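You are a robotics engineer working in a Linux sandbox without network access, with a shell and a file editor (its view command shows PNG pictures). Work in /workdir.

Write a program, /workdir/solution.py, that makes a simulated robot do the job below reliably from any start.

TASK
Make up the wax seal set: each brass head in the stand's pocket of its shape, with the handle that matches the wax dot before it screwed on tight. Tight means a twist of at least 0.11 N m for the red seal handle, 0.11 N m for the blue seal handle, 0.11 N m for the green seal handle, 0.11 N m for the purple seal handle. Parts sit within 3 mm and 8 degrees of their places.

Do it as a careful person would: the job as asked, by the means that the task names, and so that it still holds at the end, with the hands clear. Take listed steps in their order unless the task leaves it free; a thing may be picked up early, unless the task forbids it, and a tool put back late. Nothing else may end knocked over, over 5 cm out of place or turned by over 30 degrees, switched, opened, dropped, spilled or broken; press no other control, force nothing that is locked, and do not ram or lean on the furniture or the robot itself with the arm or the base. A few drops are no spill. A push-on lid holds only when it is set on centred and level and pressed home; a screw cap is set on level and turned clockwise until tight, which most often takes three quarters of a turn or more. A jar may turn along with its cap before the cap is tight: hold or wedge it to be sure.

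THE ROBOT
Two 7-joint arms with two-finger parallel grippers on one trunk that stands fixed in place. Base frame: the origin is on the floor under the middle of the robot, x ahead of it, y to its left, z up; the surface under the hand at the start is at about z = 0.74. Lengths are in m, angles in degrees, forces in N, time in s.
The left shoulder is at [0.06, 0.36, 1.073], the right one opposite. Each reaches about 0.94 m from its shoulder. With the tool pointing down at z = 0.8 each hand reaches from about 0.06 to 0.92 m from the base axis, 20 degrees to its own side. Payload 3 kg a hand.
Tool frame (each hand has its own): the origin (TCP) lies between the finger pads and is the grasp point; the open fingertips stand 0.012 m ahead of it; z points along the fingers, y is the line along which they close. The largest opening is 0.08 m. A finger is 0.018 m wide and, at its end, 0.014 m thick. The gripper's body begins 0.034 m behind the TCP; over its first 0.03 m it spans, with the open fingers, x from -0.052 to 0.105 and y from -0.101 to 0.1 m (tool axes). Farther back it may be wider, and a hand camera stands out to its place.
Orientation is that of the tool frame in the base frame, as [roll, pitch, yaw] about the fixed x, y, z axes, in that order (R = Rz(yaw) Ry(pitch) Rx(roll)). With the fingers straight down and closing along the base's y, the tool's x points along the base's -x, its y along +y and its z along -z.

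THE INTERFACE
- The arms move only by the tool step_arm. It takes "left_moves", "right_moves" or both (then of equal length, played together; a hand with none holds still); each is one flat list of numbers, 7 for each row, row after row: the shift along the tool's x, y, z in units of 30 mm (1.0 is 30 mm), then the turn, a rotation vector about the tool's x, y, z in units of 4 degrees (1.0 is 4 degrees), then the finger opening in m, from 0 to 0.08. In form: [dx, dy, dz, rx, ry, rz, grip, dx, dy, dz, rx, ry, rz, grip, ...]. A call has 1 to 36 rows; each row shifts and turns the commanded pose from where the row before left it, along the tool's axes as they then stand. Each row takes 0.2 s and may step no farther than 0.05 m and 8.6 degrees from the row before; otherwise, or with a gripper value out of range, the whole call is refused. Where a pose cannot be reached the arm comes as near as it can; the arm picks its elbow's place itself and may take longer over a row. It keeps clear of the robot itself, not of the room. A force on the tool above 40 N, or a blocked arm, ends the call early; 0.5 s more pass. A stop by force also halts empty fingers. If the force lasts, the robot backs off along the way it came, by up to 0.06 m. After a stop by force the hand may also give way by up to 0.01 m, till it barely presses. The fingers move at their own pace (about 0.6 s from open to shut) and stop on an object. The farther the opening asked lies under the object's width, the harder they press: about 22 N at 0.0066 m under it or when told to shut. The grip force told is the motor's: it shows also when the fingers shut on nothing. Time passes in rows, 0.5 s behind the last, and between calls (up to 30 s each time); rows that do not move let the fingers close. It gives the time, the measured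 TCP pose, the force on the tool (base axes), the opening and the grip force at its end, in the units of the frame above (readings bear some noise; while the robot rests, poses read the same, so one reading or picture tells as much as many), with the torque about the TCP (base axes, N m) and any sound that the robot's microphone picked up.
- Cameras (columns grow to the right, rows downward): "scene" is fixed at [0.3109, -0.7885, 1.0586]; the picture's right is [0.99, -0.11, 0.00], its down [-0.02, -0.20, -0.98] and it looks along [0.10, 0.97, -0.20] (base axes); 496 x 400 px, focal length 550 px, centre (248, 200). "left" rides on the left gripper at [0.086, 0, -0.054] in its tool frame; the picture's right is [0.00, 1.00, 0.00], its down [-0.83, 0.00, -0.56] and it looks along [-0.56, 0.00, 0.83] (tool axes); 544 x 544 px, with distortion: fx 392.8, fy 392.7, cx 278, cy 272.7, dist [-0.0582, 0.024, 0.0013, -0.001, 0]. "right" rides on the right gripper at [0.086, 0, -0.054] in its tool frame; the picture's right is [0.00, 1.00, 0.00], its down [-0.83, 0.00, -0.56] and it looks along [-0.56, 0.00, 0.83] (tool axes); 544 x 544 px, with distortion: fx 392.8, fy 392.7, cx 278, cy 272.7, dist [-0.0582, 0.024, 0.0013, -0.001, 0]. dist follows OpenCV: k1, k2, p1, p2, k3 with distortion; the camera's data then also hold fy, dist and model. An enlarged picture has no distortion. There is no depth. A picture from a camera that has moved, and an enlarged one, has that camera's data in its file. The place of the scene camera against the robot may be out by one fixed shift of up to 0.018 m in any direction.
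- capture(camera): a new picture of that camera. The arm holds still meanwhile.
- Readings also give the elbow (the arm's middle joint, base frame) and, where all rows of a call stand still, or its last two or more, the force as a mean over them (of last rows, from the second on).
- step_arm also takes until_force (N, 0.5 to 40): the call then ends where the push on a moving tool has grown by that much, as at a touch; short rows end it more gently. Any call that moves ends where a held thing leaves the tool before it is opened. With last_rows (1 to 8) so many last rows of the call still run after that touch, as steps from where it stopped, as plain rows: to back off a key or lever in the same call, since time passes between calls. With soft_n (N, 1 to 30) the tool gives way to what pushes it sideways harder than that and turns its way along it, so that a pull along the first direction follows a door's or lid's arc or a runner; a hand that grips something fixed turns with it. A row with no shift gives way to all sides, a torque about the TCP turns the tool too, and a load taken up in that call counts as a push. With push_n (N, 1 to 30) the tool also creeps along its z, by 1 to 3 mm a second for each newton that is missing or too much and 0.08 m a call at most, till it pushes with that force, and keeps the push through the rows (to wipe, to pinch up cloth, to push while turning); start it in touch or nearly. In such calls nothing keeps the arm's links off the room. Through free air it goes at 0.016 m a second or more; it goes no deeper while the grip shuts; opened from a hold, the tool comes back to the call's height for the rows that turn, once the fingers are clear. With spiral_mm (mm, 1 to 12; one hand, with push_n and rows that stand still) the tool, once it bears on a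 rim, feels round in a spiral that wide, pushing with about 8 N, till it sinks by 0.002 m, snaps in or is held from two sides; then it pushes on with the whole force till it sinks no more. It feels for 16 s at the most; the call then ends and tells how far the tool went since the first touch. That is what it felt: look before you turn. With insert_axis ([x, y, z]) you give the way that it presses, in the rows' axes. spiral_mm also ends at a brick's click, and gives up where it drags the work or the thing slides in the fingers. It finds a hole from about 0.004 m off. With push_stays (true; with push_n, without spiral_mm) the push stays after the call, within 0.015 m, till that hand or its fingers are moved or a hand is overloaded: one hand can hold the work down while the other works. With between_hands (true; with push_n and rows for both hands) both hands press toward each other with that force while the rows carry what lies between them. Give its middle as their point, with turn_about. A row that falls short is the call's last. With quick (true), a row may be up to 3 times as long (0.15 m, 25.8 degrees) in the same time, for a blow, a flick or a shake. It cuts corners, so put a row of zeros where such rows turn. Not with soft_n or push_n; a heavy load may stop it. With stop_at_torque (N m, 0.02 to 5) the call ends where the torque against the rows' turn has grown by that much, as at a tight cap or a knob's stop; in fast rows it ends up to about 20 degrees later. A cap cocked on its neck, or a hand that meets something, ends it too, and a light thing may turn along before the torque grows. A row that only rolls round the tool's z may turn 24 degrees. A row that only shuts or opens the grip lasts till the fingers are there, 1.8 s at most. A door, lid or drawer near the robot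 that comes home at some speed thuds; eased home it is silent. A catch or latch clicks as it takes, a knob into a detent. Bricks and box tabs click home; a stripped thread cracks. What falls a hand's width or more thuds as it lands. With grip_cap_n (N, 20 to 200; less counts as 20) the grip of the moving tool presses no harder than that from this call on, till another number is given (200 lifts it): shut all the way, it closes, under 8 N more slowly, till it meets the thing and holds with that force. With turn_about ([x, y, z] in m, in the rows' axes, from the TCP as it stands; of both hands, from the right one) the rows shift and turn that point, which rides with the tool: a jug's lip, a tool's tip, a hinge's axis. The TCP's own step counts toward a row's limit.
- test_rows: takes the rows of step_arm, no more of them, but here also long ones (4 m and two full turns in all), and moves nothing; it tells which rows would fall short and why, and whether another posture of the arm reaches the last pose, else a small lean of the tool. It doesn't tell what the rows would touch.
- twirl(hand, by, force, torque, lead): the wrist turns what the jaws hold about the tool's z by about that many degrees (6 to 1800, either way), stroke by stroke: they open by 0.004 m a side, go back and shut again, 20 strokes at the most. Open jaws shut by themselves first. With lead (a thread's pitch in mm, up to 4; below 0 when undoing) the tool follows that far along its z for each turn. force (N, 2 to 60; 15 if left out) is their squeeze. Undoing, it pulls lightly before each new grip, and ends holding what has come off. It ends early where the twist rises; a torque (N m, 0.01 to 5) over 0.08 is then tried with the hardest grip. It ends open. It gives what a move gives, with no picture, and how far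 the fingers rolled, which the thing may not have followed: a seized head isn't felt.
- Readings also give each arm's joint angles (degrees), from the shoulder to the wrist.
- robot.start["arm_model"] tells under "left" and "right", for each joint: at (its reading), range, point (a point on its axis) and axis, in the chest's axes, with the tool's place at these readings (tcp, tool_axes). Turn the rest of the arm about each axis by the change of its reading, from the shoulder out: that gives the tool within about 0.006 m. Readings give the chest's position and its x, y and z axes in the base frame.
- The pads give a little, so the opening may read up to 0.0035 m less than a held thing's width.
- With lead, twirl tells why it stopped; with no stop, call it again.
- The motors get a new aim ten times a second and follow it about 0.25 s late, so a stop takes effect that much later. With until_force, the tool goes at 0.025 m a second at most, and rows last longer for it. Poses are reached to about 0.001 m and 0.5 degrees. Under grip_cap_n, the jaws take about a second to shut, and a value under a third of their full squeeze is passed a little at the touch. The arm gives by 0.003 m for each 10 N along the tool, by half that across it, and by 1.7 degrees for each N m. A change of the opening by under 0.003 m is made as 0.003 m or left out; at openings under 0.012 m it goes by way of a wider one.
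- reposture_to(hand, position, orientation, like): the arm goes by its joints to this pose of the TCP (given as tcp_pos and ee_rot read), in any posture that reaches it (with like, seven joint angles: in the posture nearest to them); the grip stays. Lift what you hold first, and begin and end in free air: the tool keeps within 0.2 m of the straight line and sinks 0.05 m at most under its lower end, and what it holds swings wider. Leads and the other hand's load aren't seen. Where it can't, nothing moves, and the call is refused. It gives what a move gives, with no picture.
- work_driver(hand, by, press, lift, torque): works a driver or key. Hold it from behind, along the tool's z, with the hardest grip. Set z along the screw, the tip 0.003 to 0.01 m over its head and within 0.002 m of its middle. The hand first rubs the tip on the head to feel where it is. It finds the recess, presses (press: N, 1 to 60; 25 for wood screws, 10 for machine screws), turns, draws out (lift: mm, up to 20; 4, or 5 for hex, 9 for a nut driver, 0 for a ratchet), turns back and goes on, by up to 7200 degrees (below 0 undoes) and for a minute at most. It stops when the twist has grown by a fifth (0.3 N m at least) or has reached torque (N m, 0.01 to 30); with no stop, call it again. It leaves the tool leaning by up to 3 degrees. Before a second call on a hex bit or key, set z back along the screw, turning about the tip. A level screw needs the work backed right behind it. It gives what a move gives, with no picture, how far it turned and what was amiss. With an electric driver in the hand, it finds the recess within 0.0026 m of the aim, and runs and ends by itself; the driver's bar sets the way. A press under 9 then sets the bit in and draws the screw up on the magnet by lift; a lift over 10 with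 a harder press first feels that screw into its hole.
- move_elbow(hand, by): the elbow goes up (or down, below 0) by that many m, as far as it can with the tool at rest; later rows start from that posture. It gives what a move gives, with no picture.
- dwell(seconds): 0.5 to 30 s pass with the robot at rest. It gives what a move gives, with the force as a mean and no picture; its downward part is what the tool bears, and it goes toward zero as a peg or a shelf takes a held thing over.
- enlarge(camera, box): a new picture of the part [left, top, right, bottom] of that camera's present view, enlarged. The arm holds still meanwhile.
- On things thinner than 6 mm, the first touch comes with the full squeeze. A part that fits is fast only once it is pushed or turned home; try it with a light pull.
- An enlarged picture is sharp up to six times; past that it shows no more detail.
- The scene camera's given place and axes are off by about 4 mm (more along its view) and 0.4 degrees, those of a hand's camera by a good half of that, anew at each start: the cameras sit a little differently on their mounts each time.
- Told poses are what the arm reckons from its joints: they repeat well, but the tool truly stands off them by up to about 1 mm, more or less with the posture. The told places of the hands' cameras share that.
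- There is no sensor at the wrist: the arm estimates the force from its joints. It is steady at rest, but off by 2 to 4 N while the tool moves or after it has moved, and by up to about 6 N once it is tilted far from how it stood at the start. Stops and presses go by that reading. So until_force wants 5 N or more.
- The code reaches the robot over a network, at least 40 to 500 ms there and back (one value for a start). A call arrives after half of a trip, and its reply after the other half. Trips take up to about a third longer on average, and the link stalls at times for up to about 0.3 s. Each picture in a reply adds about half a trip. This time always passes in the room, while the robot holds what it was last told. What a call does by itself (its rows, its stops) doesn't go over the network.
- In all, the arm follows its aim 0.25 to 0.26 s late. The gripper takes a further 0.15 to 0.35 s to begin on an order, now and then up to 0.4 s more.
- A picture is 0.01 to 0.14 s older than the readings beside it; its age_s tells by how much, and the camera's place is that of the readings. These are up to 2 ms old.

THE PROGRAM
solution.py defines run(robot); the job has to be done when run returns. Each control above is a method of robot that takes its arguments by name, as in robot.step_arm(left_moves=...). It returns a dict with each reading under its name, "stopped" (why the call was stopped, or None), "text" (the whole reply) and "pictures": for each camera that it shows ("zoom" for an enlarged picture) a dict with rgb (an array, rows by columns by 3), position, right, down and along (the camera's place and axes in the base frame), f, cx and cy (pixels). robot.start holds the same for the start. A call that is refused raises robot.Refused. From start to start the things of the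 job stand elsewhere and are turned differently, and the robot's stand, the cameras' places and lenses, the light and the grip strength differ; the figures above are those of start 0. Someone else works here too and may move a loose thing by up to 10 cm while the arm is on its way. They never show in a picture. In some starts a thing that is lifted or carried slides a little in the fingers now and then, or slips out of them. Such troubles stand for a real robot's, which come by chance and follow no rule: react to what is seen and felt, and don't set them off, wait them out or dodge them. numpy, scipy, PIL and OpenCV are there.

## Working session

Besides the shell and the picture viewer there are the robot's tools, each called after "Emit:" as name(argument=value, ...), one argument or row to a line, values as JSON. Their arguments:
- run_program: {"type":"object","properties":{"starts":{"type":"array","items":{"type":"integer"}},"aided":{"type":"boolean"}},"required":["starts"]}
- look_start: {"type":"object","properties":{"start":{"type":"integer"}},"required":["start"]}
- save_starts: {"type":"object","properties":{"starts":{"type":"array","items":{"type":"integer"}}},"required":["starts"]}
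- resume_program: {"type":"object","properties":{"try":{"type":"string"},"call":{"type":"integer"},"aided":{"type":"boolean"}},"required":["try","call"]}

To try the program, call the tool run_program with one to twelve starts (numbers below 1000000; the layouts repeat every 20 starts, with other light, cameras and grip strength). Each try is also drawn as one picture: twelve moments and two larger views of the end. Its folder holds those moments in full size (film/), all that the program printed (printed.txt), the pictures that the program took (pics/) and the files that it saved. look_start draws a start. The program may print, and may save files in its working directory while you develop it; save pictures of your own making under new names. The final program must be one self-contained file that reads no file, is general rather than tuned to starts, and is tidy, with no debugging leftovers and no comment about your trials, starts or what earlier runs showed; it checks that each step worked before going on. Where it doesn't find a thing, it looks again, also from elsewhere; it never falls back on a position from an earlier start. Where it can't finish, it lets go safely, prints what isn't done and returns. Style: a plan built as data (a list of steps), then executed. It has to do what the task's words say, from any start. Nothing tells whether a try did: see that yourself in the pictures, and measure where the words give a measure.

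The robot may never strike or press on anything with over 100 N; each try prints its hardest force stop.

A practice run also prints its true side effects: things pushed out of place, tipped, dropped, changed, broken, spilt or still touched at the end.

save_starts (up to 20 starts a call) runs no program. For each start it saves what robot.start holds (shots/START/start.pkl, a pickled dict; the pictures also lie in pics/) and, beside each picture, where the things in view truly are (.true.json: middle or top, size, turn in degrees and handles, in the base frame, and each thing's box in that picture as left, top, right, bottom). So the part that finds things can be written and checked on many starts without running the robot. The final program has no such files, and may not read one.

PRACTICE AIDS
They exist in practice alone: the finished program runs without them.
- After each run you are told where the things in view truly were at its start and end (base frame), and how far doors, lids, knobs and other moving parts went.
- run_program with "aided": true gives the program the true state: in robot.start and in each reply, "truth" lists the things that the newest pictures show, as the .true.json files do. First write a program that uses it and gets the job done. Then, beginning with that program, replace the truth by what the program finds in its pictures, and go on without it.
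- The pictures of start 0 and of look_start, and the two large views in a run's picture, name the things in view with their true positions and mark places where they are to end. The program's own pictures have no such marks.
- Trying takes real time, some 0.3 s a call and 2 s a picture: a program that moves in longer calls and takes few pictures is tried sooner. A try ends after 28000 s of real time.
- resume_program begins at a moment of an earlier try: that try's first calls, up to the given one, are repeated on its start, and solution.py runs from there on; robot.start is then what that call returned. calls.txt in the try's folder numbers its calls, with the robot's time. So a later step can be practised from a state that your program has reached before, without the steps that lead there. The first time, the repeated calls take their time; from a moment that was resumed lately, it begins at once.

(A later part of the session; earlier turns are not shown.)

Emit:
run_program(
  starts=[12,30,0,24,31,33],
  aided=true,
)

```text
start 12: the program ran to its end; ended at 1281 s after 455 calls; force stops 0; side effects: none; picture: runs/017_start12/film.png
truly, at the start (base frame, m): wax seal stand middle [0.48, 0.048, 0.762], turned -86.0 degrees; square seal head middle [0.576, 0.143, 0.764], turned 127.0 degrees; heart seal head middle [0.429, 0.202, 0.764], turned -174.0 degrees; hexagon seal head middle [0.587, 0.085, 0.764], turned -175.0 degrees; oval seal head middle [0.533, 0.385, 0.764], turned 8.0 degrees; red seal handle middle [0.547, -0.15, 0.8], turned -176.0 degrees; blue seal handle middle [0.487, -0.219, 0.8], turned -176.0 degrees; green seal handle middle [0.551, -0.214, 0.8], turned -176.0 degrees; purple seal handle middle [0.483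, -0.155, 0.8], turned -176.0 degrees; handle peg holder middle [0.517, -0.185, 0.76], turned -86.0 degrees; rubber stamp middle [0.71, -0.129, 0.753], turned -80.0 degrees; envelope middle [0.739, -0.277, 0.741], turned -85.0 degrees; card scrap middle [0.673, 0.31, 0.741], turned -167.0 degrees; rubber stamp middle [0.765, -0.055, 0.753], turned -86.0 degrees; beige project mat middle [0.5, 0.05, 0.744], turned -86.0 degrees; card blank middle [0.693, 0.471, 0.741], turned -88.0 degrees
truly, at the end (base frame, m): wax seal stand middle [0.48, 0.048, 0.762], turned -86.0 degrees; square seal head middle [0.485, 0.131, 0.783], turned -176.0 degrees; heart seal head middle [0.488, 0.076, 0.783], turned -87.0 degrees; hexagon seal head middle [0.493, 0.021, 0.783], turned -147.0 degrees; oval seal head middle [0.497, -0.034, 0.783], turned -87.0 degrees; red seal handle middle [0.485, 0.131, 0.829], turned -127.0 degrees; blue seal handle middle [0.489, 0.076, 0.829], turned 168.0 degrees; green seal handle middle [0.493, 0.021, 0.829], turned 170.0 degrees; purple seal handle middle [0.497, -0.034, 0.829], turned 155.0 degrees; card blank middle [0.684, 0.631, 0.741], turned -85.0 degrees; card blank middle [0.693, 0.471, 0.741], turned -88.0 degrees
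Setback: the left hand did not get through (stopped in row 5 (left hand): the held thing left the tool; the co
Setback: the green handle is not tight yet, -1.4 mm of thread are left.
The seal set is made up.
t 1280.9 calls 456

start 30: the program ran to its end; ended at 1279 s after 461 calls; force stops 0; side effects: none; picture: runs/017_start30/film.png
truly, at the start (base frame, m): wax seal stand middle [0.593, 0.002, 0.762], turned -91.0 degrees; square seal head middle [0.638, 0.306, 0.764], turned -112.0 degrees; heart seal head middle [0.673, 0.051, 0.764], turned -150.0 degrees; hexagon seal head middle [0.707, 0.295, 0.764], turned 3.0 degrees; oval seal head middle [0.512, 0.084, 0.764], turned 48.0 degrees; red seal handle middle [0.642, -0.202, 0.8], turned 179.0 degrees; blue seal handle middle [0.577, -0.265, 0.8], turned 179.0 degrees; green seal handle middle [0.64, -0.266, 0.8], turned 179.0 degrees; purple seal handle middle [0.578, -0.201, 0.8], turned 179.0 degrees; handle peg holder middle [0.609, -0.233, 0.76], turned -91.0 degrees; beige project mat middle [0.613, 0.002, 0.744], turned -91.0 degrees; card scrap middle [0.798, 0.256, 0.741], turned -171.0 degrees; rubber stamp middle [0.8, -0.184, 0.753], turned -85.0 degrees; envelope middle [0.818, -0.334, 0.741], turned -89.0 degrees; card blank middle [0.834, 0.056, 0.741], turned -87.0 degrees
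truly, at the end (base frame, m): wax seal stand middle [0.593, 0.002, 0.762], turned -91.0 degrees; square seal head middle [0.606, 0.084, 0.783], turned -91.0 degrees; heart seal head middle [0.603, 0.029, 0.783], turned -91.0 degrees; hexagon seal head middle [0.603, -0.026, 0.783], turned 26.0 degrees; oval seal head middle [0.602, -0.081, 0.783], turned 86.0 degrees; red seal handle middle [0.606, 0.084, 0.829], turned 163.0 degrees; blue seal handle middle [0.604, 0.029, 0.829], turned 163.0 degrees; green seal handle middle [0.603, -0.026, 0.829], turned 167.0 degrees; purple seal handle middle [0.602, -0.081, 0.829], turned 149.0 degrees
Setback: the green handle is not tight yet, -1.5 mm of thread are left.
Setback: the red handle is not tight yet, -1.6 mm of thread are left.
The seal set is made up.
t 1279.1 calls 462

start 0: the program ran to its end; ended at 1475 s after 599 calls; force stops 0; side effects: none; picture: runs/017_start0/film.png
truly, at the start (base frame, m): wax seal stand middle [0.478, -0.016, 0.762], turned -102.0 degrees; square seal head middle [0.683, 0.167, 0.751], turned 61.0 degrees; heart seal head middle [0.451, 0.262, 0.764], turned -81.0 degrees; hexagon seal head middle [0.67, 0.046, 0.753], turned 81.0 degrees; oval seal head middle [0.615, 0.242, 0.764], turned 159.0 degrees; red seal handle middle [0.529, -0.243, 0.8], turned 174.0 degrees; blue seal handle middle [0.459, -0.301, 0.8], turned 174.0 degrees; green seal handle middle [0.523, -0.307, 0.8], turned 174.0 degrees; purple seal handle middle [0.466, -0.237, 0.8], turned 174.0 degrees; handle peg holder middle [0.494, -0.272, 0.76], turned -96.0 degrees; card scrap middle [0.724, 0.242, 0.741], turned -176.0 degrees; card blank middle [0.769, 0.398, 0.741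], turned -97.0 degrees; beige project mat middle [0.518, -0.038, 0.744], turned -96.0 degrees; rubber stamp middle [0.691, -0.197, 0.753], turned -89.0 degrees; ink cube middle [0.835, 0.251, 0.755], turned -106.0 degrees; rubber stamp middle [0.758, -0.133, 0.753], turned -95.0 degrees
truly, at the end (base frame, m): wax seal stand middle [0.478, -0.016, 0.762], turned -102.0 degrees; square seal head middle [0.506, 0.062, 0.783], turned 79.0 degrees; heart seal head middle [0.494, 0.009, 0.783], turned -103.0 degrees; hexagon seal head middle [0.483, -0.046, 0.783], turned -164.0 degrees; oval seal head middle [0.472, -0.1, 0.783], turned 76.0 degrees; red seal handle middle [0.506, 0.062, 0.829], turned -122.0 degrees; blue seal handle middle [0.494, 0.008, 0.829], turned 162.0 degrees; green seal handle middle [0.483, -0.046, 0.829], turned 160.0 degrees; purple seal handle middle [0.472, -0.1, 0.829], turned 160.0 degrees; card base middle [0.673, -0.698, 0.741], turned -93.0 degrees; powdered card middle [0.689, -0.529, 0.741], turned -98.0 degrees
truly, parts that move: stamp platform lid turns from 0 (shut) to 168 (open) degrees: -0.8 at the start, -0.8 to -0.8 on the way, -0.8 at the end
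The seal set is made up.
t 1474.4 calls 600

start 24: the program ran to its end; ended at 1263 s after 449 calls; force stops 0; side effects: none; picture: runs/017_start24/film.png
truly, at the start (base frame, m): wax seal stand middle [0.587, 0.166, 0.762], turned -15.0 degrees; square seal head middle [0.519, -0.036, 0.764], turned 86.0 degrees; heart seal head middle [0.566, 0.006, 0.764], turned 123.0 degrees; hexagon seal head middle [0.42, 0.275, 0.764], turned 42.0 degrees; oval seal head middle [0.546, 0.297, 0.764], turned 130.0 degrees; red seal handle middle [0.488, -0.239, 0.8], turned 179.0 degrees; blue seal handle middle [0.423, -0.302, 0.8], turned 179.0 degrees; green seal handle middle [0.487, -0.303, 0.8], turned 179.0 degrees; purple seal handle middle [0.424, -0.238, 0.8], turned 179.0 degrees; handle peg holder middle [0.456, -0.27, 0.76], turned -91.0 degrees; rubber stamp middle [0.652, -0.229, 0.753], turned -85.0 degrees; rubber stamp middle [0.713, -0.16, 0.753], turned -91.0 degrees; beige project mat middle [0.459, -0.035, 0.744], turned -91.0 degrees; card scrap middle [0.65, 0.211, 0.741], turned -171.0 degrees; card blank middle [0.683, 0.371, 0.741], turned -92.0 degrees; envelope middle [0.669, -0.379, 0.741], turned -89.0 degrees
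truly, at the end (base frame, m): wax seal stand middle [0.589, 0.166, 0.761], turned -16.0 degrees; square seal head middle [0.514, 0.199, 0.788], turned 74.0 degrees; heart seal head middle [0.566, 0.183, 0.784], turned -15.0 degrees; hexagon seal head middle [0.619, 0.169, 0.78], turned 43.0 degrees; oval seal head middle [0.672, 0.154, 0.777], turned 161.0 degrees; red seal handle middle [0.517, 0.199, 0.833], turned 176.0 degrees; blue seal handle middle [0.569, 0.184, 0.829], turned -180.0 degrees; green seal handle middle [0.622, 0.169, 0.826], turned 176.0 degrees; purple seal handle middle [0.675, 0.154, 0.822], turned 174.0 degrees; card base middle [0.673, -0.729, 0.741], turned -88.0 degrees; powdered card middle [0.676, -0.56, 0.741], turned -93.0 degrees; card blank middle [0.686, 0.53, 0.741], turned -89.0 degrees
truly, parts that move: stamp platform lid turns from 0 (shut) to 168 (open) degrees: -0.8 at the start, -0.8 to -0.8 on the way, -0.8 at the end
The seal set is made up.
t 1263.3 calls 450

start 31: the program ran to its end; ended at 382 s after 196 calls; force stops 0; side effects: none; picture: runs/017_start31/film.png
truly, at the start (base frame, m): wax seal stand middle [0.684, 0.237, 0.762], turned -170.0 degrees; square seal head middle [0.781, 0.37, 0.758], turned -36.0 degrees; heart seal head middle [0.529, 0.043, 0.764], turned 157.0 degrees; hexagon seal head middle [0.765, 0.112, 0.759], turned -1.0 degrees; oval seal head middle [0.527, -0.017, 0.764], turned -106.0 degrees; red seal handle middle [0.655, -0.126, 0.8], turned 177.0 degrees; blue seal handle middle [0.588, -0.187, 0.8], turned 177.0 degrees; green seal handle middle [0.652, -0.19, 0.8], turned 177.0 degrees; purple seal handle middle [0.591, -0.123, 0.8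], turned 177.0 degrees; handle peg holder middle [0.622, -0.157, 0.76], turned -93.0 degrees; beige project mat middle [0.633, 0.078, 0.744], turned -93.0 degrees; card scrap middle [0.838, 0.332, 0.741], turned -173.0 degrees; card blank middle [0.868, 0.13, 0.741], turned -89.0 degrees; card blank middle [0.876, 0.49, 0.741], turned -94.0 degrees; ink cube middle [0.949, 0.346, 0.755], turned -103.0 degrees; rubber stamp middle [0.826, -0.108, 0.753], turned -87.0 degrees
truly, at the end (base frame, m): wax seal stand middle [0.684, 0.237, 0.762], turned -170.0 degrees; square seal head middle [0.781, 0.37, 0.758], turned -36.0 degrees; heart seal head middle [0.713, 0.232, 0.783], turned -169.0 degrees; hexagon seal head middle [0.659, 0.22, 0.783], turned 10.0 degrees; oval seal head middle [0.605, 0.211, 0.783], turned -169.0 degrees; red seal handle middle [0.655, -0.126, 0.8], turned 177.0 degrees; blue seal handle middle [0.588, -0.187, 0.8], turned 177.0 degrees; green seal handle middle [0.652, -0.19, 0.8], turned 177.0 degrees; purple seal handle middle [0.591, -0.123, 0.8], turned 177.0 degrees; card scrap middle [0.838, 0.332, 0.741], turned -173.0 degrees; ink cube middle [0.949, 0.346, 0.755], turned -103.0 degrees; card blank middle [0.876, 0.49, 0.741], turned -94.0 degrees; card blank middle [0.868, 0.13, 0.741], turned -89.0 degrees; beige project mat middle [0.633, 0.078, 0.744], turned -93.0 degrees; card blank middle [1.038, 0.522, 0.741], turned -94.0 degrees; card blank middle [0.884, 0.65, 0.741], turned -91.0 degrees
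Setback: the left hand did not get through (stopped in row 8 (left hand): the held thing left the tool; the co
Setback: no hand can get at the square head.
Setback: no hand can get at the square head.
t 380.8 calls 197

start 33: the program ran to its end; ended at 504 s after 324 calls; force stops 0; side effects: none; picture: runs/017_start33/film.png
truly, at the start (base frame, m): wax seal stand middle [0.613, 0.06, 0.762], turned 15.0 degrees; square seal head middle [0.573, 0.353, 0.764], turned 153.0 degrees; heart seal head middle [0.607, 0.406, 0.764], turned 47.0 degrees; hexagon seal head middle [0.534, 0.41, 0.764], turned -120.0 degrees; oval seal head middle [0.709, 0.394, 0.764], turned 15.0 degrees; red seal handle middle [0.644, -0.138, 0.8], turned -179.0 degrees; blue seal handle middle [0.581, -0.204, 0.8], turned -179.0 degrees; green seal handle middle [0.645, -0.202, 0.8], turned -179.0 degrees; purple seal handle middle [0.58, -0.14, 0.8], turned -179.0 degrees; handle peg holder middle [0.612, -0.171, 0.76], turned -89.0 degrees; rubber stamp middle [0.803, -0.112, 0.753], turned -82.0 degrees; beige project mat middle [0.607, 0.064, 0.744], turned -89.0 degrees; envelope middle [0.826, -0.261, 0.741], turned -87.0 degrees; rubber stamp middle [0.862, -0.04, 0.753], turned -89.0 degrees; card scrap middle [0.783, 0.328, 0.741], turned -169.0 degrees
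truly, at the end (base frame, m): wax seal stand middle [0.613, 0.06, 0.762], turned 15.0 degrees; square seal head middle [0.531, 0.049, 0.783], turned -165.0 degrees; heart seal head middle [0.584, 0.062, 0.783], turned 15.0 degrees; hexagon seal head middle [0.637, 0.078, 0.783], turned -165.0 degrees; oval seal head middle [0.69, 0.092, 0.783], turned 15.0 degrees; red seal handle middle [0.644, -0.138, 0.8], turned -179.0 degrees; blue seal handle middle [0.581, -0.204, 0.801], turned 178.0 degrees; green seal handle middle [0.645, -0.202, 0.8], turned -179.0 degrees; purple seal handle middle [0.58, -0.14, 0.8], turned -179.0 degrees; handle peg holder middle [0.612, -0.171, 0.76], turned -89.0 degrees; rubber stamp middle [0.803, -0.112, 0.753], turned -82.0 degrees; envelope middle [0.826, -0.261, 0.741], turned -87.0 degrees; beige project mat middle [0.607, 0.064, 0.744], turned -89.0 degrees; rubber stamp middle [0.862, -0.04, 0.753], turned -89.0 degrees; card blank middle [0.828, 0.129, 0.741], turned -85.0 degrees; open ink pad middle [0.983, -0.088, 0.747], turned -89.0 degrees
truly, parts that move: dies drawer slides from 0 (shut) to 304 (open) mm: 0 at the start, 0 to 0 on the way, 0 at the end; stamp platform lid turns from 0 (shut) to 168 (open) degrees: -0.8 at the start, -0.8 to -0.8 on the way, -0.8 at the end
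Setback: the left hand did not get through (stopped in row 7 (left hand): the held thing left the tool; the co
Setback: the left hand did not get through (stopped in row 7 (left hand): the held thing left the tool; the co
Setback: the right hand did not get through (stopped in row 1 (right hand): the held thing left the tool; the 
t 503.6 calls 325
```

```bash
cd /workdir
ls runs/017_start12 runs/017_start12/pics | head -20; cut -c1-230 runs/017_start12/trace.txt
```

```text
runs/017_start12:
calls.txt
film
film.png
log.pkl
pics
printed.txt
solution.py
trace.txt

runs/017_start12/pics:
000_left.json
000_left.png
000_right.json
000_right.png
000_scene.json
000_scene.png
004_zoom.json
004_zoom.png
006_zoom.json
  18   42 calib 0.98 [-0.12  3.02 -5.18 -0.06 -0.14  0.26] [480.34  48.22 774.61   0.12   0.02 -86.2 ]
  28   72 calib 0.97 [-0.02  1.87  1.26  0.13  0.11 -0.23] [479.38  49.14 775.19   0.04   0.33 -85.82]
  33   87 inspect [ 548. -147.  805.] 0.88 ('red handle', 'tilt 0.2 z 761.3', 'true-err [-0.4  0.5  0.5] yaw 0 tilt 0')
  37   97 inspect [ 486. -217.  805.] 0.91 ('blue handle', 'tilt 0.2 z 760.9', 'true-err [0.5 0.9 0.1] yaw 0 tilt 0')
  41  107 inspect [ 553. -213.  805.] 0.91 ('green handle', 'tilt 0.2 z 761.4', 'true-err [0.  0.5 0.6] yaw 0 tilt 0')
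  45  117 inspect [ 480. -152.  805.] 0.93 ('purple handle', 'tilt 0.1 z 762.0', 'true-err [-0.4  0.7  1.2] yaw 0 tilt 0')
  50  131 inspect [586.  87. 762.] 0.96 ('hexagon head', 'tilt 0.6 z 748.7', 'true-err [ 0.1  0.2 -0.5] yaw -0 tilt 0')
  54  142 inspect [574. 145. 762.] 0.98 ('square head', 'tilt 1.4 z 748.6', 'true-err [-0.1  0.4 -0.6] yaw -1 tilt 0')
  58  153 inspect [430. 201. 762.] 0.94 ('heart head', 'tilt 0.6 z 748.9', 'true-err [ 0.5 -0.2 -0.3] yaw -0 tilt 0')
  62  163 inspect [534. 384. 762.] 0.96 ('oval head', 'tilt 1.0 z 748.5', 'true-err [ 0.7  0.1 -0.8] yaw -0 tilt 0')
  64  163 MOVE square head left -> stand take [576. 143. 778.] roll -1 lean 0 s 566 put [484. 132. 797.] roll 62 lean 0 s 486 rest 0 cpu 0.0
  66  171   check square head 0.88 [ 0.01 -0.5   0.    0.    0.   -0.03] true-err [-0.1 -0.1 -0.2] yaw -1 tilt 0 
  73  179   ease 6 [ 0.01  0.02  0.   -0.1  -0.1  -0.27]
  79  188   follow square head held 0.80 [-0.66  0.02  0.06  0.35  1.07  0.05] true-err [ 0.7 -0.4 -0. ] yaw -0 tilt 0
  79  188   follow stand  0.99 [ 0.58 -0.69 -0.82  0.2  -0.66 -0.38] true-err [-0.   0.5  2.4] yaw -0 tilt 0
  85  195   ease 6 [-0.12  0.17  0.05  0.04  0.08 -0.38]
  86  196   let go [ 0.1   0.01  8.95  0.04  0.08 -0.38] F [ 1.4 -1.4 -1.3] op 13.8
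  92  202   follow stand  1.00 [ 0.41 -0.   -0.74  0.15 -0.67  0.01] true-err [0.3 0.4 2.5] yaw -0 tilt 0
  92  202   check square head 0.99 [-0.54  0.11  0.    0.    0.   -0.35] true-err [ 0.2 -0.4 -0.2] yaw -0 tilt 0 home
  94  202 MOVE heart head left -> stand take [429. 202. 778.] roll -31 lean 0 s 411 put [489.  77. 797.] roll 67 lean 0 s 518 rest 0 cpu 0.0
  96  208   check heart head 0.96 [-0.31 -0.39  0.    0.    0.   -0.04] true-err [ 0.1  0.2 -0.2] yaw -0 tilt 0 
 103  217   ease 6 [-0.11  0.05  0.1  -0.    0.2   0.02]
 109  226   follow heart head held 0.89 [-1.26  0.23 -0.24 -0.24  0.1  -0.06] true-err [ 0.7 -0.  -0.3] yaw -0 tilt 0
 109  226   follow stand  1.00 [ 0.22  0.2  -0.46  0.22 -0.45  0.02] true-err [0.4 0.6 2.8] yaw -0 tilt 0
 115  233   ease 6 [-0.22  0.12  0.16 -0.24  0.2   0.05]
 116  235   let go [-0.28  0.12  8.56 -0.24  0.1   0.05] F [ 0.1  0.1 -2. ] op 13.8
 122  240   follow stand  1.00 [-0.15  0.24 -0.42  0.22 -0.49 -0.  ] true-err [0.1 0.8 2.8] yaw -0 tilt 0
 122  240   check heart head 0.95 [-0.2   0.22  0.    0.    0.   -0.01] true-err [ 0.5  0.3 -0.2] yaw -0 tilt 0 home
 124  240 MOVE hexagon head left -> stand take [587.  85. 778.] roll 33 lean 0 s 600 put [493.  22. 797.] roll 72 lean 0 s 553 rest 0 cpu 0.1
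 126  244   check hexagon head 0.93 [ 0.31 -0.44  0.    0.    0.   -0.13] true-err [ 0.4 -0.3 -0.2] yaw -0 tilt 0 
 133  253   ease 6 [ 0.14 -0.04 -0.1   0.   -0.2   0.16]
 139  260   follow hexagon head held 0.89 [-0.57  0.15  0.12 -0.28  1.29 -0.06] true-err [ 1.2 -0.4  0. ] yaw -0 tilt 0
 139  260   follow stand  1.00 [ 0.57 -0.25 -0.35  0.19 -0.48 -0.  ] true-err [0.6 0.5 2.9] yaw -0 tilt 0
 145  268   ease 6 [-0.06  0.05 -0.19  0.12  0.19  0.11]
 146  269   let go [0.2  0.24 9.1  0.12 0.09 0.01] F [-0.6  0.  -0.8] op 13.8
 152  275   follow stand  0.99 [-0.27  0.08  0.11  0.15 -0.06 -0.02] true-err [0.3 0.5 3.4] yaw -0 tilt 0
 152  275   check hexagon head 0.99 [-0.27 -0.06 -0.    0.    0.    0.49] true-err [-0.2 -0.1 -0.2] yaw 0 tilt 0 home
 154  275 MOVE oval head left -> stand take [534. 385. 778.] roll -25 lean 0 s 482 put [497. -33. 797.] roll -74 lean 0 s 591 rest 0 cpu 0.0
 156  280   check oval head 1.00 [-0.22 -0.3   0.    0.    0.    0.66] true-err [ 0.5 -0.2 -0.2] yaw 0 tilt 0 
 163  289   ease 6 [ 0.35  0.01  0.   -0.2   0.2   0.32]
 165  292 STOP stopped in row 5 (left hand): the held thing left the tool; the commanded pose is now the measured one
 165  292 Setback: the left hand did not get through (stopped in row 5 (left hand): the held thing left the tool; the commanded pose is now the measured one).
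 171  304 inspect [533. 385. 778.] 0.94 ('oval head', 'tilt 0.9 z 748.8', 'true-err [ 0.3 -0.3 -0.5] yaw -0 tilt 0')
 173  304 MOVE oval head left -> stand take [533. 385. 778.] roll -10 lean 0 s 481 put [497. -33. 797.] roll -59 lean 0 s 591 rest 0 cpu 0.0
 175  310   check oval head 0.99 [ 0.17 -0.35  0.    0.    0.    0.68] true-err [ 0.5 -0.7 -0.2] yaw 0 tilt 0 
 185  321   ease 9 [-0.21 -0.43 -0.3   0.   -0.2   0.02]
 191  331   follow oval head held 0.95 [-0.39 -0.77  0.12 -0.31  1.64  0.37] true-err [-0.2 -0.2 -1. ] yaw -1 tilt 0
 191  331   follow stand  1.00 [ 0.42 -0.23 -0.53 -0.05  0.11  0.01] true-err [0.7 0.3 2.7] yaw -0 tilt 0
 206  347   ease 15 [-0.29  0.14 -0.18 -0.12  0.34 -0.13]
 207  348   let go [ 0.07  0.3   9.   -0.12  0.34 -0.13] F [-0.2  1.3 -1.6] op 13.8
 213  354   follow stand  1.00 [ 0.15 -0.1  -0.16  0.02 -0.2   0.01] true-err [0.9 0.2 3.1] yaw -0 tilt 0
 213  354   check oval head 0.92 [ 0.5   0.31  0.    0.    0.   -0.47] true-err [-0.1 -0.3 -0.2] yaw -1 tilt 0 home
 215  354 MOVE red handle left -> square head take [ 547. -150.  823.] roll 29 lean 0 s 706 put [486. 131. 858.] roll 62 lean 0 s 483 rest 0 cpu 0.2
 217  360   check red handle 0.95 [ 0.6  -1.5   0.    0.    0.    0.98] true-err [ 0.2 -1.   0.2] yaw 0 tilt 0 
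 224  368   ease 6 [ 0.13  0.47 -0.3  -0.2   0.   -0.23]
 230  377   follow red handle held 0.92 [ 0.18  0.21  0.04  0.15 -0.12 -1.64] true-err [ 0.2 -0.7 -0.7] yaw 0 tilt 1
 230  377   follow stand  1.00 [-0.68  0.36 -0.48  0.2   0.02  0.01] true-err [0.1 0.6 2.8] yaw -0 tilt 0
 230  377   check square head 1.00 [0.03 0.07 0.   0.   0.   0.09] true-err [ 0.1 -0.2 -0.2] yaw -0 tilt 0 home
 236  385   ease 6 [ 0.21 -0.08 -0.36 -0.05 -0.13 -0.36]
 237  386 STOP stopped in row 3 (left hand): the force on the tool changed by as much as was asked; the commanded pose now lies on the row's line, as far along as th
 237  386   let go [-0.09 -0.27  3.24 -0.15 -0.13 -0.36] F [ 0.1 -0.1 -0.2] op 27.5
 243  392   follow stand  1.00 [-0.06  0.14 -0.52  0.15  0.13 -0.01] true-err [0.1 0.7 2.7] yaw -0 tilt 0
 243  392   check square head 1.00 [-0.04  0.09  0.    0.    0.    0.1 ] true-err [ 0.1  0.  -0.2] yaw 0 tilt 0 home
 243  392   gap 5.00 share 0.95 [  0.    -0.    26.5    0.     0.   -44.63] head [  -0.35   -0.47    0.     -0.     -0.   -179.79] true-err [ 0.1  0.  -2.3] yaw 0 tilt 0
 246  396   follow stand  1.00 [ 0.07  0.08 -0.41  0.16  0.05  0.02] true-err [0.2 0.7 2.8] yaw -0 tilt 0
 246  396   check square head 0.98 [-0.01  0.01  0.    0.    0.   -0.02] true-err [ 0.1  0.1 -0.2] yaw 0 tilt 0 home
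 246  396   gap 5.71 share 0.88 [  0.    -0.    27.21   0.     0.   -44.63] head [  -0.35   -0.48    0.     -0.     -0.   -179.81] true-err [ 0.1  0.1 -1.6] yaw 0 tilt 0
 253  405   ease 6 [ 0.13  0.02 -0.29 -0.   -0.1  -0.29]
 254  447 twirl 720 -> 720.0 : 5 [0.4, 0.3, -1.3] 0.0416
 256  495 twirl 720 -> 720.0 : 5 [0.6, -0.8, -0.4] 0.0413
 258  543 twirl 720 -> 720.0 : 5 [-0.2, 0.2, -1.2] 0.0413
 260  562 STOP the twist at the wrist rose to the torque asked for
 260  562 twirl 25 -> 2.0 : 2 stopped: the twist at the wrist rose to the torque asked for [-0.4, -0.7, -1.2] 0.0413
 260  562   let go [ 1.52 -0.14  7.81  0.    0.   14.41] F [-0.4 -0.7 -1.2] op 41.3
 267  569   follow stand  0.99 [-0.29 -0.25 -0.51  0.17  0.03 -0.  ] true-err [-0.1  0.4  2.7] yaw -0 tilt 0
 267  569   check square head 1.00 [ 0.32 -0.44  0.    0.    0.    0.1 ] true-err [ 0.2  0.3 -0.2] yaw 0 tilt 0 home
 267  569   gap -2.37 share 0.94 [  0.     0.    19.13   0.     0.   -44.64] head [   0.11   -0.19    0.     -0.     -0.   -179.71] true-err [ 0.2  0.3 -2.7] yaw 0 tilt 0
 270  575 MOVE blue handle right -> heart head take [ 487. -218.  823.] roll -28 lean 0 s 452 put [489.  77. 858.] roll -72 lean 0 s 613 rest 0 cpu 0.2
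 272  579   check blue handle 0.93 [ 0.5  -0.05  0.    0.    0.   -1.06] true-err [1.  0.9 0.2] yaw 0 tilt 0 
 279  588   ease 6 [-0.16 -0.2  -0.5  -0.   -0.1  -0.03]
 285  598   follow blue handle held 0.92 [ 0.7  -0.28 -0.4  -0.52 -0.12 -0.48] true-err [-0.6 -0.2  0.4] yaw 0 tilt 0
 285  598   follow stand  1.00 [-0.52  0.21 -0.    0.09  0.34  0.31] true-err [-0.6  0.6  3.2] yaw 0 tilt 0
 285  598   check heart head 0.95 [ 0.01  0.17 -0.    0.    0.   -0.37] true-err [-0.3  0.3 -0.2] yaw -0 tilt 0 home
 300  613   ease 15 [-0.12  0.28 -0.1  -0.02 -0.31  0.17]
 301  614   let go [ 0.47  0.15  2.79  0.08 -0.21  0.17] F [ 0.3 -0.1  5.9] op 27.5
 307  620   follow stand  1.00 [ 0.12  0.24 -0.2   0.11  0.18  0.02] true-err [-0.4  0.8  3.1] yaw 0 tilt 0
 307  620   check heart head 0.93 [-0.43 -0.26  0.    0.    0.    0.52] true-err [-0.6  0.3 -0.2] yaw 0 tilt 0 home
 307  620   gap 6.19 share 0.93 [ 0.    0.   27.69  0.    0.   74.84] head [-0.32 -0.31  0.    0.    0.    0.09] true-err [-0.8  0.3 -1.1] yaw 0 tilt 0
 310  624   follow stand  1.00 [ 0.01  0.12 -0.15  0.17  0.43  0.03] true-err [-0.4  0.9  3.1] yaw 0 tilt 0
 310  624   check heart head 0.98 [-0.37 -0.15  0.    0.    0.    0.69] true-err [-0.9  0.2 -0.2] yaw 1 tilt 0 home
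 310  624   gap 6.39 share 0.91 [ 0.    0.   27.89  0.    0.   74.85] head [-0.21 -0.69  0.    0.    0.    0.78] true-err [-1.1  0.3 -0.9] yaw 0 tilt 0
 317  634   ease 6 [-0.2  -0.01 -0.51 -0.1  -0.    0.03]
 318  686 twirl 720 -> 720.0 : 6 [1.9, 0.2, 1.2] 0.041
 320  739 twirl 720 -> 720.0 : 6 [1.2, 0.4, 1.4] 0.041
 322  799 STOP the twist at the wrist rose to the torque asked for
 322  799 twirl 720 -> 683.0 : 7 stopped: the twist at the wrist rose to the torque asked for [-0.1, 0.6, 0.6] 0.041
 322  799   let go [ 0.55 -0.22  7.89 -0.6   0.19  2.53] F [-0.1  0.6  0.6] op 41.0
 329  806   follow stand  1.00 [-0.09 -0.84 -0.43  0.14  0.39  0.  ] true-err [-0.4  0.1  2.8] yaw 0 tilt 0
 329  806   check heart head 0.90 [ 0.29 -0.11 -0.    0.    0.   -1.47] true-err [-0.6  0.3 -0.2] yaw 1 tilt 0 home
 329  806   gap -1.53 share 0.96 [ 0.    0.   19.97  0.    0.   74.87] head [-0.06 -0.41  0.    0.    0.   -0.69] true-err [-0.8  0.3 -1.8] yaw 0 tilt 0
 331  806 MOVE green handle right -> hexagon head take [ 551. -214.  823.] roll -30 lean 0 s 514 put [492.  21. 858.] roll -67 lean 0 s 577 rest 0 cpu 0.2
 333  811   check green handle 0.91 [ 0.38 -0.57  0.    0.    0.   -0.6 ] true-err [ 0.4 -0.1  0.2] yaw 0 tilt 0 
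 340  820   ease 6 [-0.16 -0.1  -0.3  -0.1   0.   -0.08]
 346  828   follow green handle held 0.92 [ 0.46 -0.19 -0.03 -0.27 -0.1  -1.  ] true-err [ 0.2 -0.3 -0.1] yaw 0 tilt 0
 346  828   follow stand  1.00 [-0.01  0.17 -0.13  0.05  0.32 -0.07] true-err [-0.4  0.2  3.1] yaw 0 tilt 0
 346  828   check hexagon head 0.96 [-0.38  0.18 -0.    0.    0.   -0.4 ] true-err [ 0.  -0.2 -0.2] yaw 0 tilt 0 home
 352  836   ease 6 [-0.03 -0.06 -0.04  0.13  0.3  -0.01]
 353  837   let go [-0.27 -0.2   3.47  0.13  0.3  -0.01] F [1.2 0.  4.6] op 27.5
 359  843   follow stand  1.00 [-0.16  0.23 -0.27  0.1   0.23  0.04] true-err [-0.5  0.4  3. ] yaw 0 tilt 0
 359  843   check hexagon head 0.95 [ 0.32 -0.2  -0.    0.    0.   -0.06] true-err [ 0.2 -0.2 -0.2] yaw 0 tilt 0 home
 359  843   gap 5.26 share 0.95 [  0.    -0.    26.76   0.     0.   -44.99] head [ -0.07  -0.3    0.     0.     0.   120.03] true-err [ 0.2 -0.2 -2. ] yaw 0 tilt 0
 362  846   follow stand  1.00 [ 0.2  -0.06 -0.31  0.11  0.31  0.01] true-err [-0.2  0.3  2.9] yaw 0 tilt 0
 362  846   check hexagon head 0.95 [-0.02  0.22  0.    0.    0.    0.21] true-err [ 0.5 -0.  -0.2] yaw 0 tilt 0 home
 362  846   gap 5.33 share 0.95 [ -0.    -0.    26.83   0.     0.   -44.99] head [ -0.29  -0.3    0.     0.     0.   120.24] true-err [ 0.5 -0.  -2. ] yaw 0 tilt 0
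 369  855   ease 6 [ 0.05 -0.16 -0.37 -0.2   0.3   0.13]
 370  906 twirl 720 -> 720.0 : 6 [-0.6, -0.1, 3.0] 0.0416
 372  959 twirl 720 -> 720.0 : 6 [2.2, 0.7, 1.4] 0.0416
 374 1001 twirl 635 -> 635.0 : 5 [-0.5, -0.1, 3.5] 0.0413
 374 1001   let go [ 1.22 -0.17  6.73 -0.75 -0.99 95.53] F [-0.5 -0.1  3.5] op 41.3
 381 1011   follow stand  1.00 [-0.14 -0.11 -0.19  0.09  0.23 -0.01] true-err [-0.3  0.2  3.1] yaw 0 tilt 0
 381 1011   check hexagon head 0.96 [ 0.44 -0.25  0.    0.    0.   -4.32] true-err [-0.2 -0.4 -0.2] yaw 0 tilt 0 home
 381 1011   gap -1.44 share 0.97 [  0.    -0.    20.06   0.     0.   -44.98] head [ -0.01   0.12   0.     0.     0.   115.92] true-err [-0.2 -0.4 -1.7] yaw 0 tilt 0
 381 1011 Setback: the green handle is not tight yet, -1.4 mm of thread are left.
 386 1016   follow stand  0.99 [ 0.06 -0.29 -0.07  0.16  0.57  0.  ] true-err [-0.2 -0.1  3.2] yaw 0 tilt 0
 386 1016   check hexagon head 0.98 [-0.45  0.23  0.    0.    0.   -0.53] true-err [-0.5 -0.5 -0.2] yaw -0 tilt 0 home
 386 1016   gap -1.20 share 0.97 [ -0.     0.    20.3    0.     0.   -44.97] head [ -0.26  -0.32   0.     0.     0.   115.4 ] true-err [-0.5 -0.5 -1.5] yaw 0 tilt 0
 393 1026   ease 6 [ 0.16 -0.03 -0.2   0.2  -0.1  -0.11]
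 394 1041 STOP the twist at the wrist rose to the torque asked for
 394 1041 twirl 195 -> 89.0 : 3 stopped: the twist at the wrist rose to the torque asked for [-0.2, 0.1, 1.5] 0.0416
 394 1041   let go [ -0.14  -0.32   0.     0.25  -0.05 102.49] F [-0.2  0.1  1.5] op 41.6
 401 1051   follow stand  0.99 [-0.35  0.35  0.3   0.13  0.3  -0.01] true-err [-0.5  0.2  3.6] yaw 0 tilt 0
 401 1051   check hexagon head 0.89 [ 0.21 -0.61  0.    0.    0.    3.33] true-err [-0.6  0.2 -0.2] yaw -0 tilt 0 home
 401 1051   gap -1.32 share 0.98 [ -0.    -0.    20.18   0.     0.   -44.98] head [  0.36  -0.15   0.     0.     0.   118.72] true-err [-0.6  0.2 -1.6] yaw 0 tilt 0
 403 1051 MOVE purple handle right -> oval head take [ 483. -154.  823.] roll -24 lean 0 s 472 put [497. -33. 858.] roll -63 lean 0 s 546 rest 0 cpu 0.2
 405 1055   check purple handle 0.96 [ 1.03 -0.19  0.    0.    0.   -0.95] true-err [0.6 0.5 0.2] yaw 0 tilt 0 
 412 1064   ease 6 [ 0.11  0.02  0.   -0.1   0.3  -0.08]
 418 1072   follow purple handle held 0.92 [ 0.64 -0.18 -0.04 -0.21 -0.05 -0.68] true-err [ 0.1 -0.4 -0.9] yaw 0 tilt 0
 418 1072   follow stand  0.98 [ 0.17 -0.07 -0.2   0.09  0.12 -0.01] true-err [-0.2  0.1  3.1] yaw 0 tilt 0
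 418 1072   check oval head 0.89 [-0.33 -0.08 -0.    0.    0.    0.88] true-err [ 0.  -0.4 -0.2] yaw 1 tilt 0 home
 424 1080   ease 6 [-0.26  0.09  0.05  0.09  0.05  0.19]
 425 1081   let go [0.01 0.1  3.05 0.09 0.05 0.19] F [ 1.4 -2.9  4.7] op 26.9
 431 1087   follow stand  0.99 [-0.09  0.05 -0.28  0.11  0.09  0.01] true-err [-0.3  0.2  3. ] yaw 0 tilt 0
 431 1087   check oval head 0.91 [ 0.17  0.01  0.    0.    0.   -0.42] true-err [ 0.1 -0.4 -0.2] yaw 0 tilt 0 home
 431 1087   gap 6.65 share 0.88 [ 0.    0.   28.15  0.    0.   59.78] head [0.07 0.47 0.   0.   0.   0.12] true-err [ 0.1 -0.4 -0.7] yaw 0 tilt 0
 434 1090   follow stand  0.99 [ 0.04  0.13 -0.25  0.12  0.12 -0.  ] true-err [-0.3  0.3  3. ] yaw 0 tilt 0
 434 1090   check oval head 0.91 [ 0.01 -0.    0.    0.    0.    0.04] true-err [ 0.2 -0.2 -0.2] yaw 0 tilt 0 home
 434 1090   gap 6.34 share 0.86 [ 0.   -0.   27.84  0.    0.   59.76] head [0.07 0.48 0.   0.   0.   0.16] true-err [ 0.2 -0.2 -1. ] yaw 0 tilt 0
 441 1099   ease 6 [ 0.05 -0.15 -0.16  0.2   0.    0.18]
 442 1151 twirl 720 -> 720.0 : 6 [0.8, -0.4, 0.4] 0.041
 444 1205 twirl 720 -> 720.0 : 6 [2.0, 0.2, 2.3] 0.041
 446 1266 STOP the twist at the wrist rose to the torque asked for
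 446 1266 twirl 720 -> 683.0 : 7 stopped: the twist at the wrist rose to the torque asked for [1.1, -0.4, 1.7] 0.041
 446 1266   let go [ 0.5  -0.84  6.74  0.29  0.41  3.48] F [ 1.1 -0.4  1.7] op 41.0
 453 1273   follow stand  0.98 [ 0.22 -0.03 -0.23  0.14  0.08  0.02] true-err [-0.   0.2  3. ] yaw 0 tilt 0
 453 1273   check oval head 0.91 [-0.4  -0.4   0.    0.    0.   -1.23] true-err [ 0.   0.3 -0.2] yaw 0 tilt 0 home
 453 1273   gap -2.15 share 0.90 [ 0.    0.   19.35  0.    0.   59.78] head [ 0.44  0.04  0.    0.    0.   -1.07] true-err [ 0.   0.3 -2.5] yaw 0 tilt 0
 455 1281 The seal set is made up.
```

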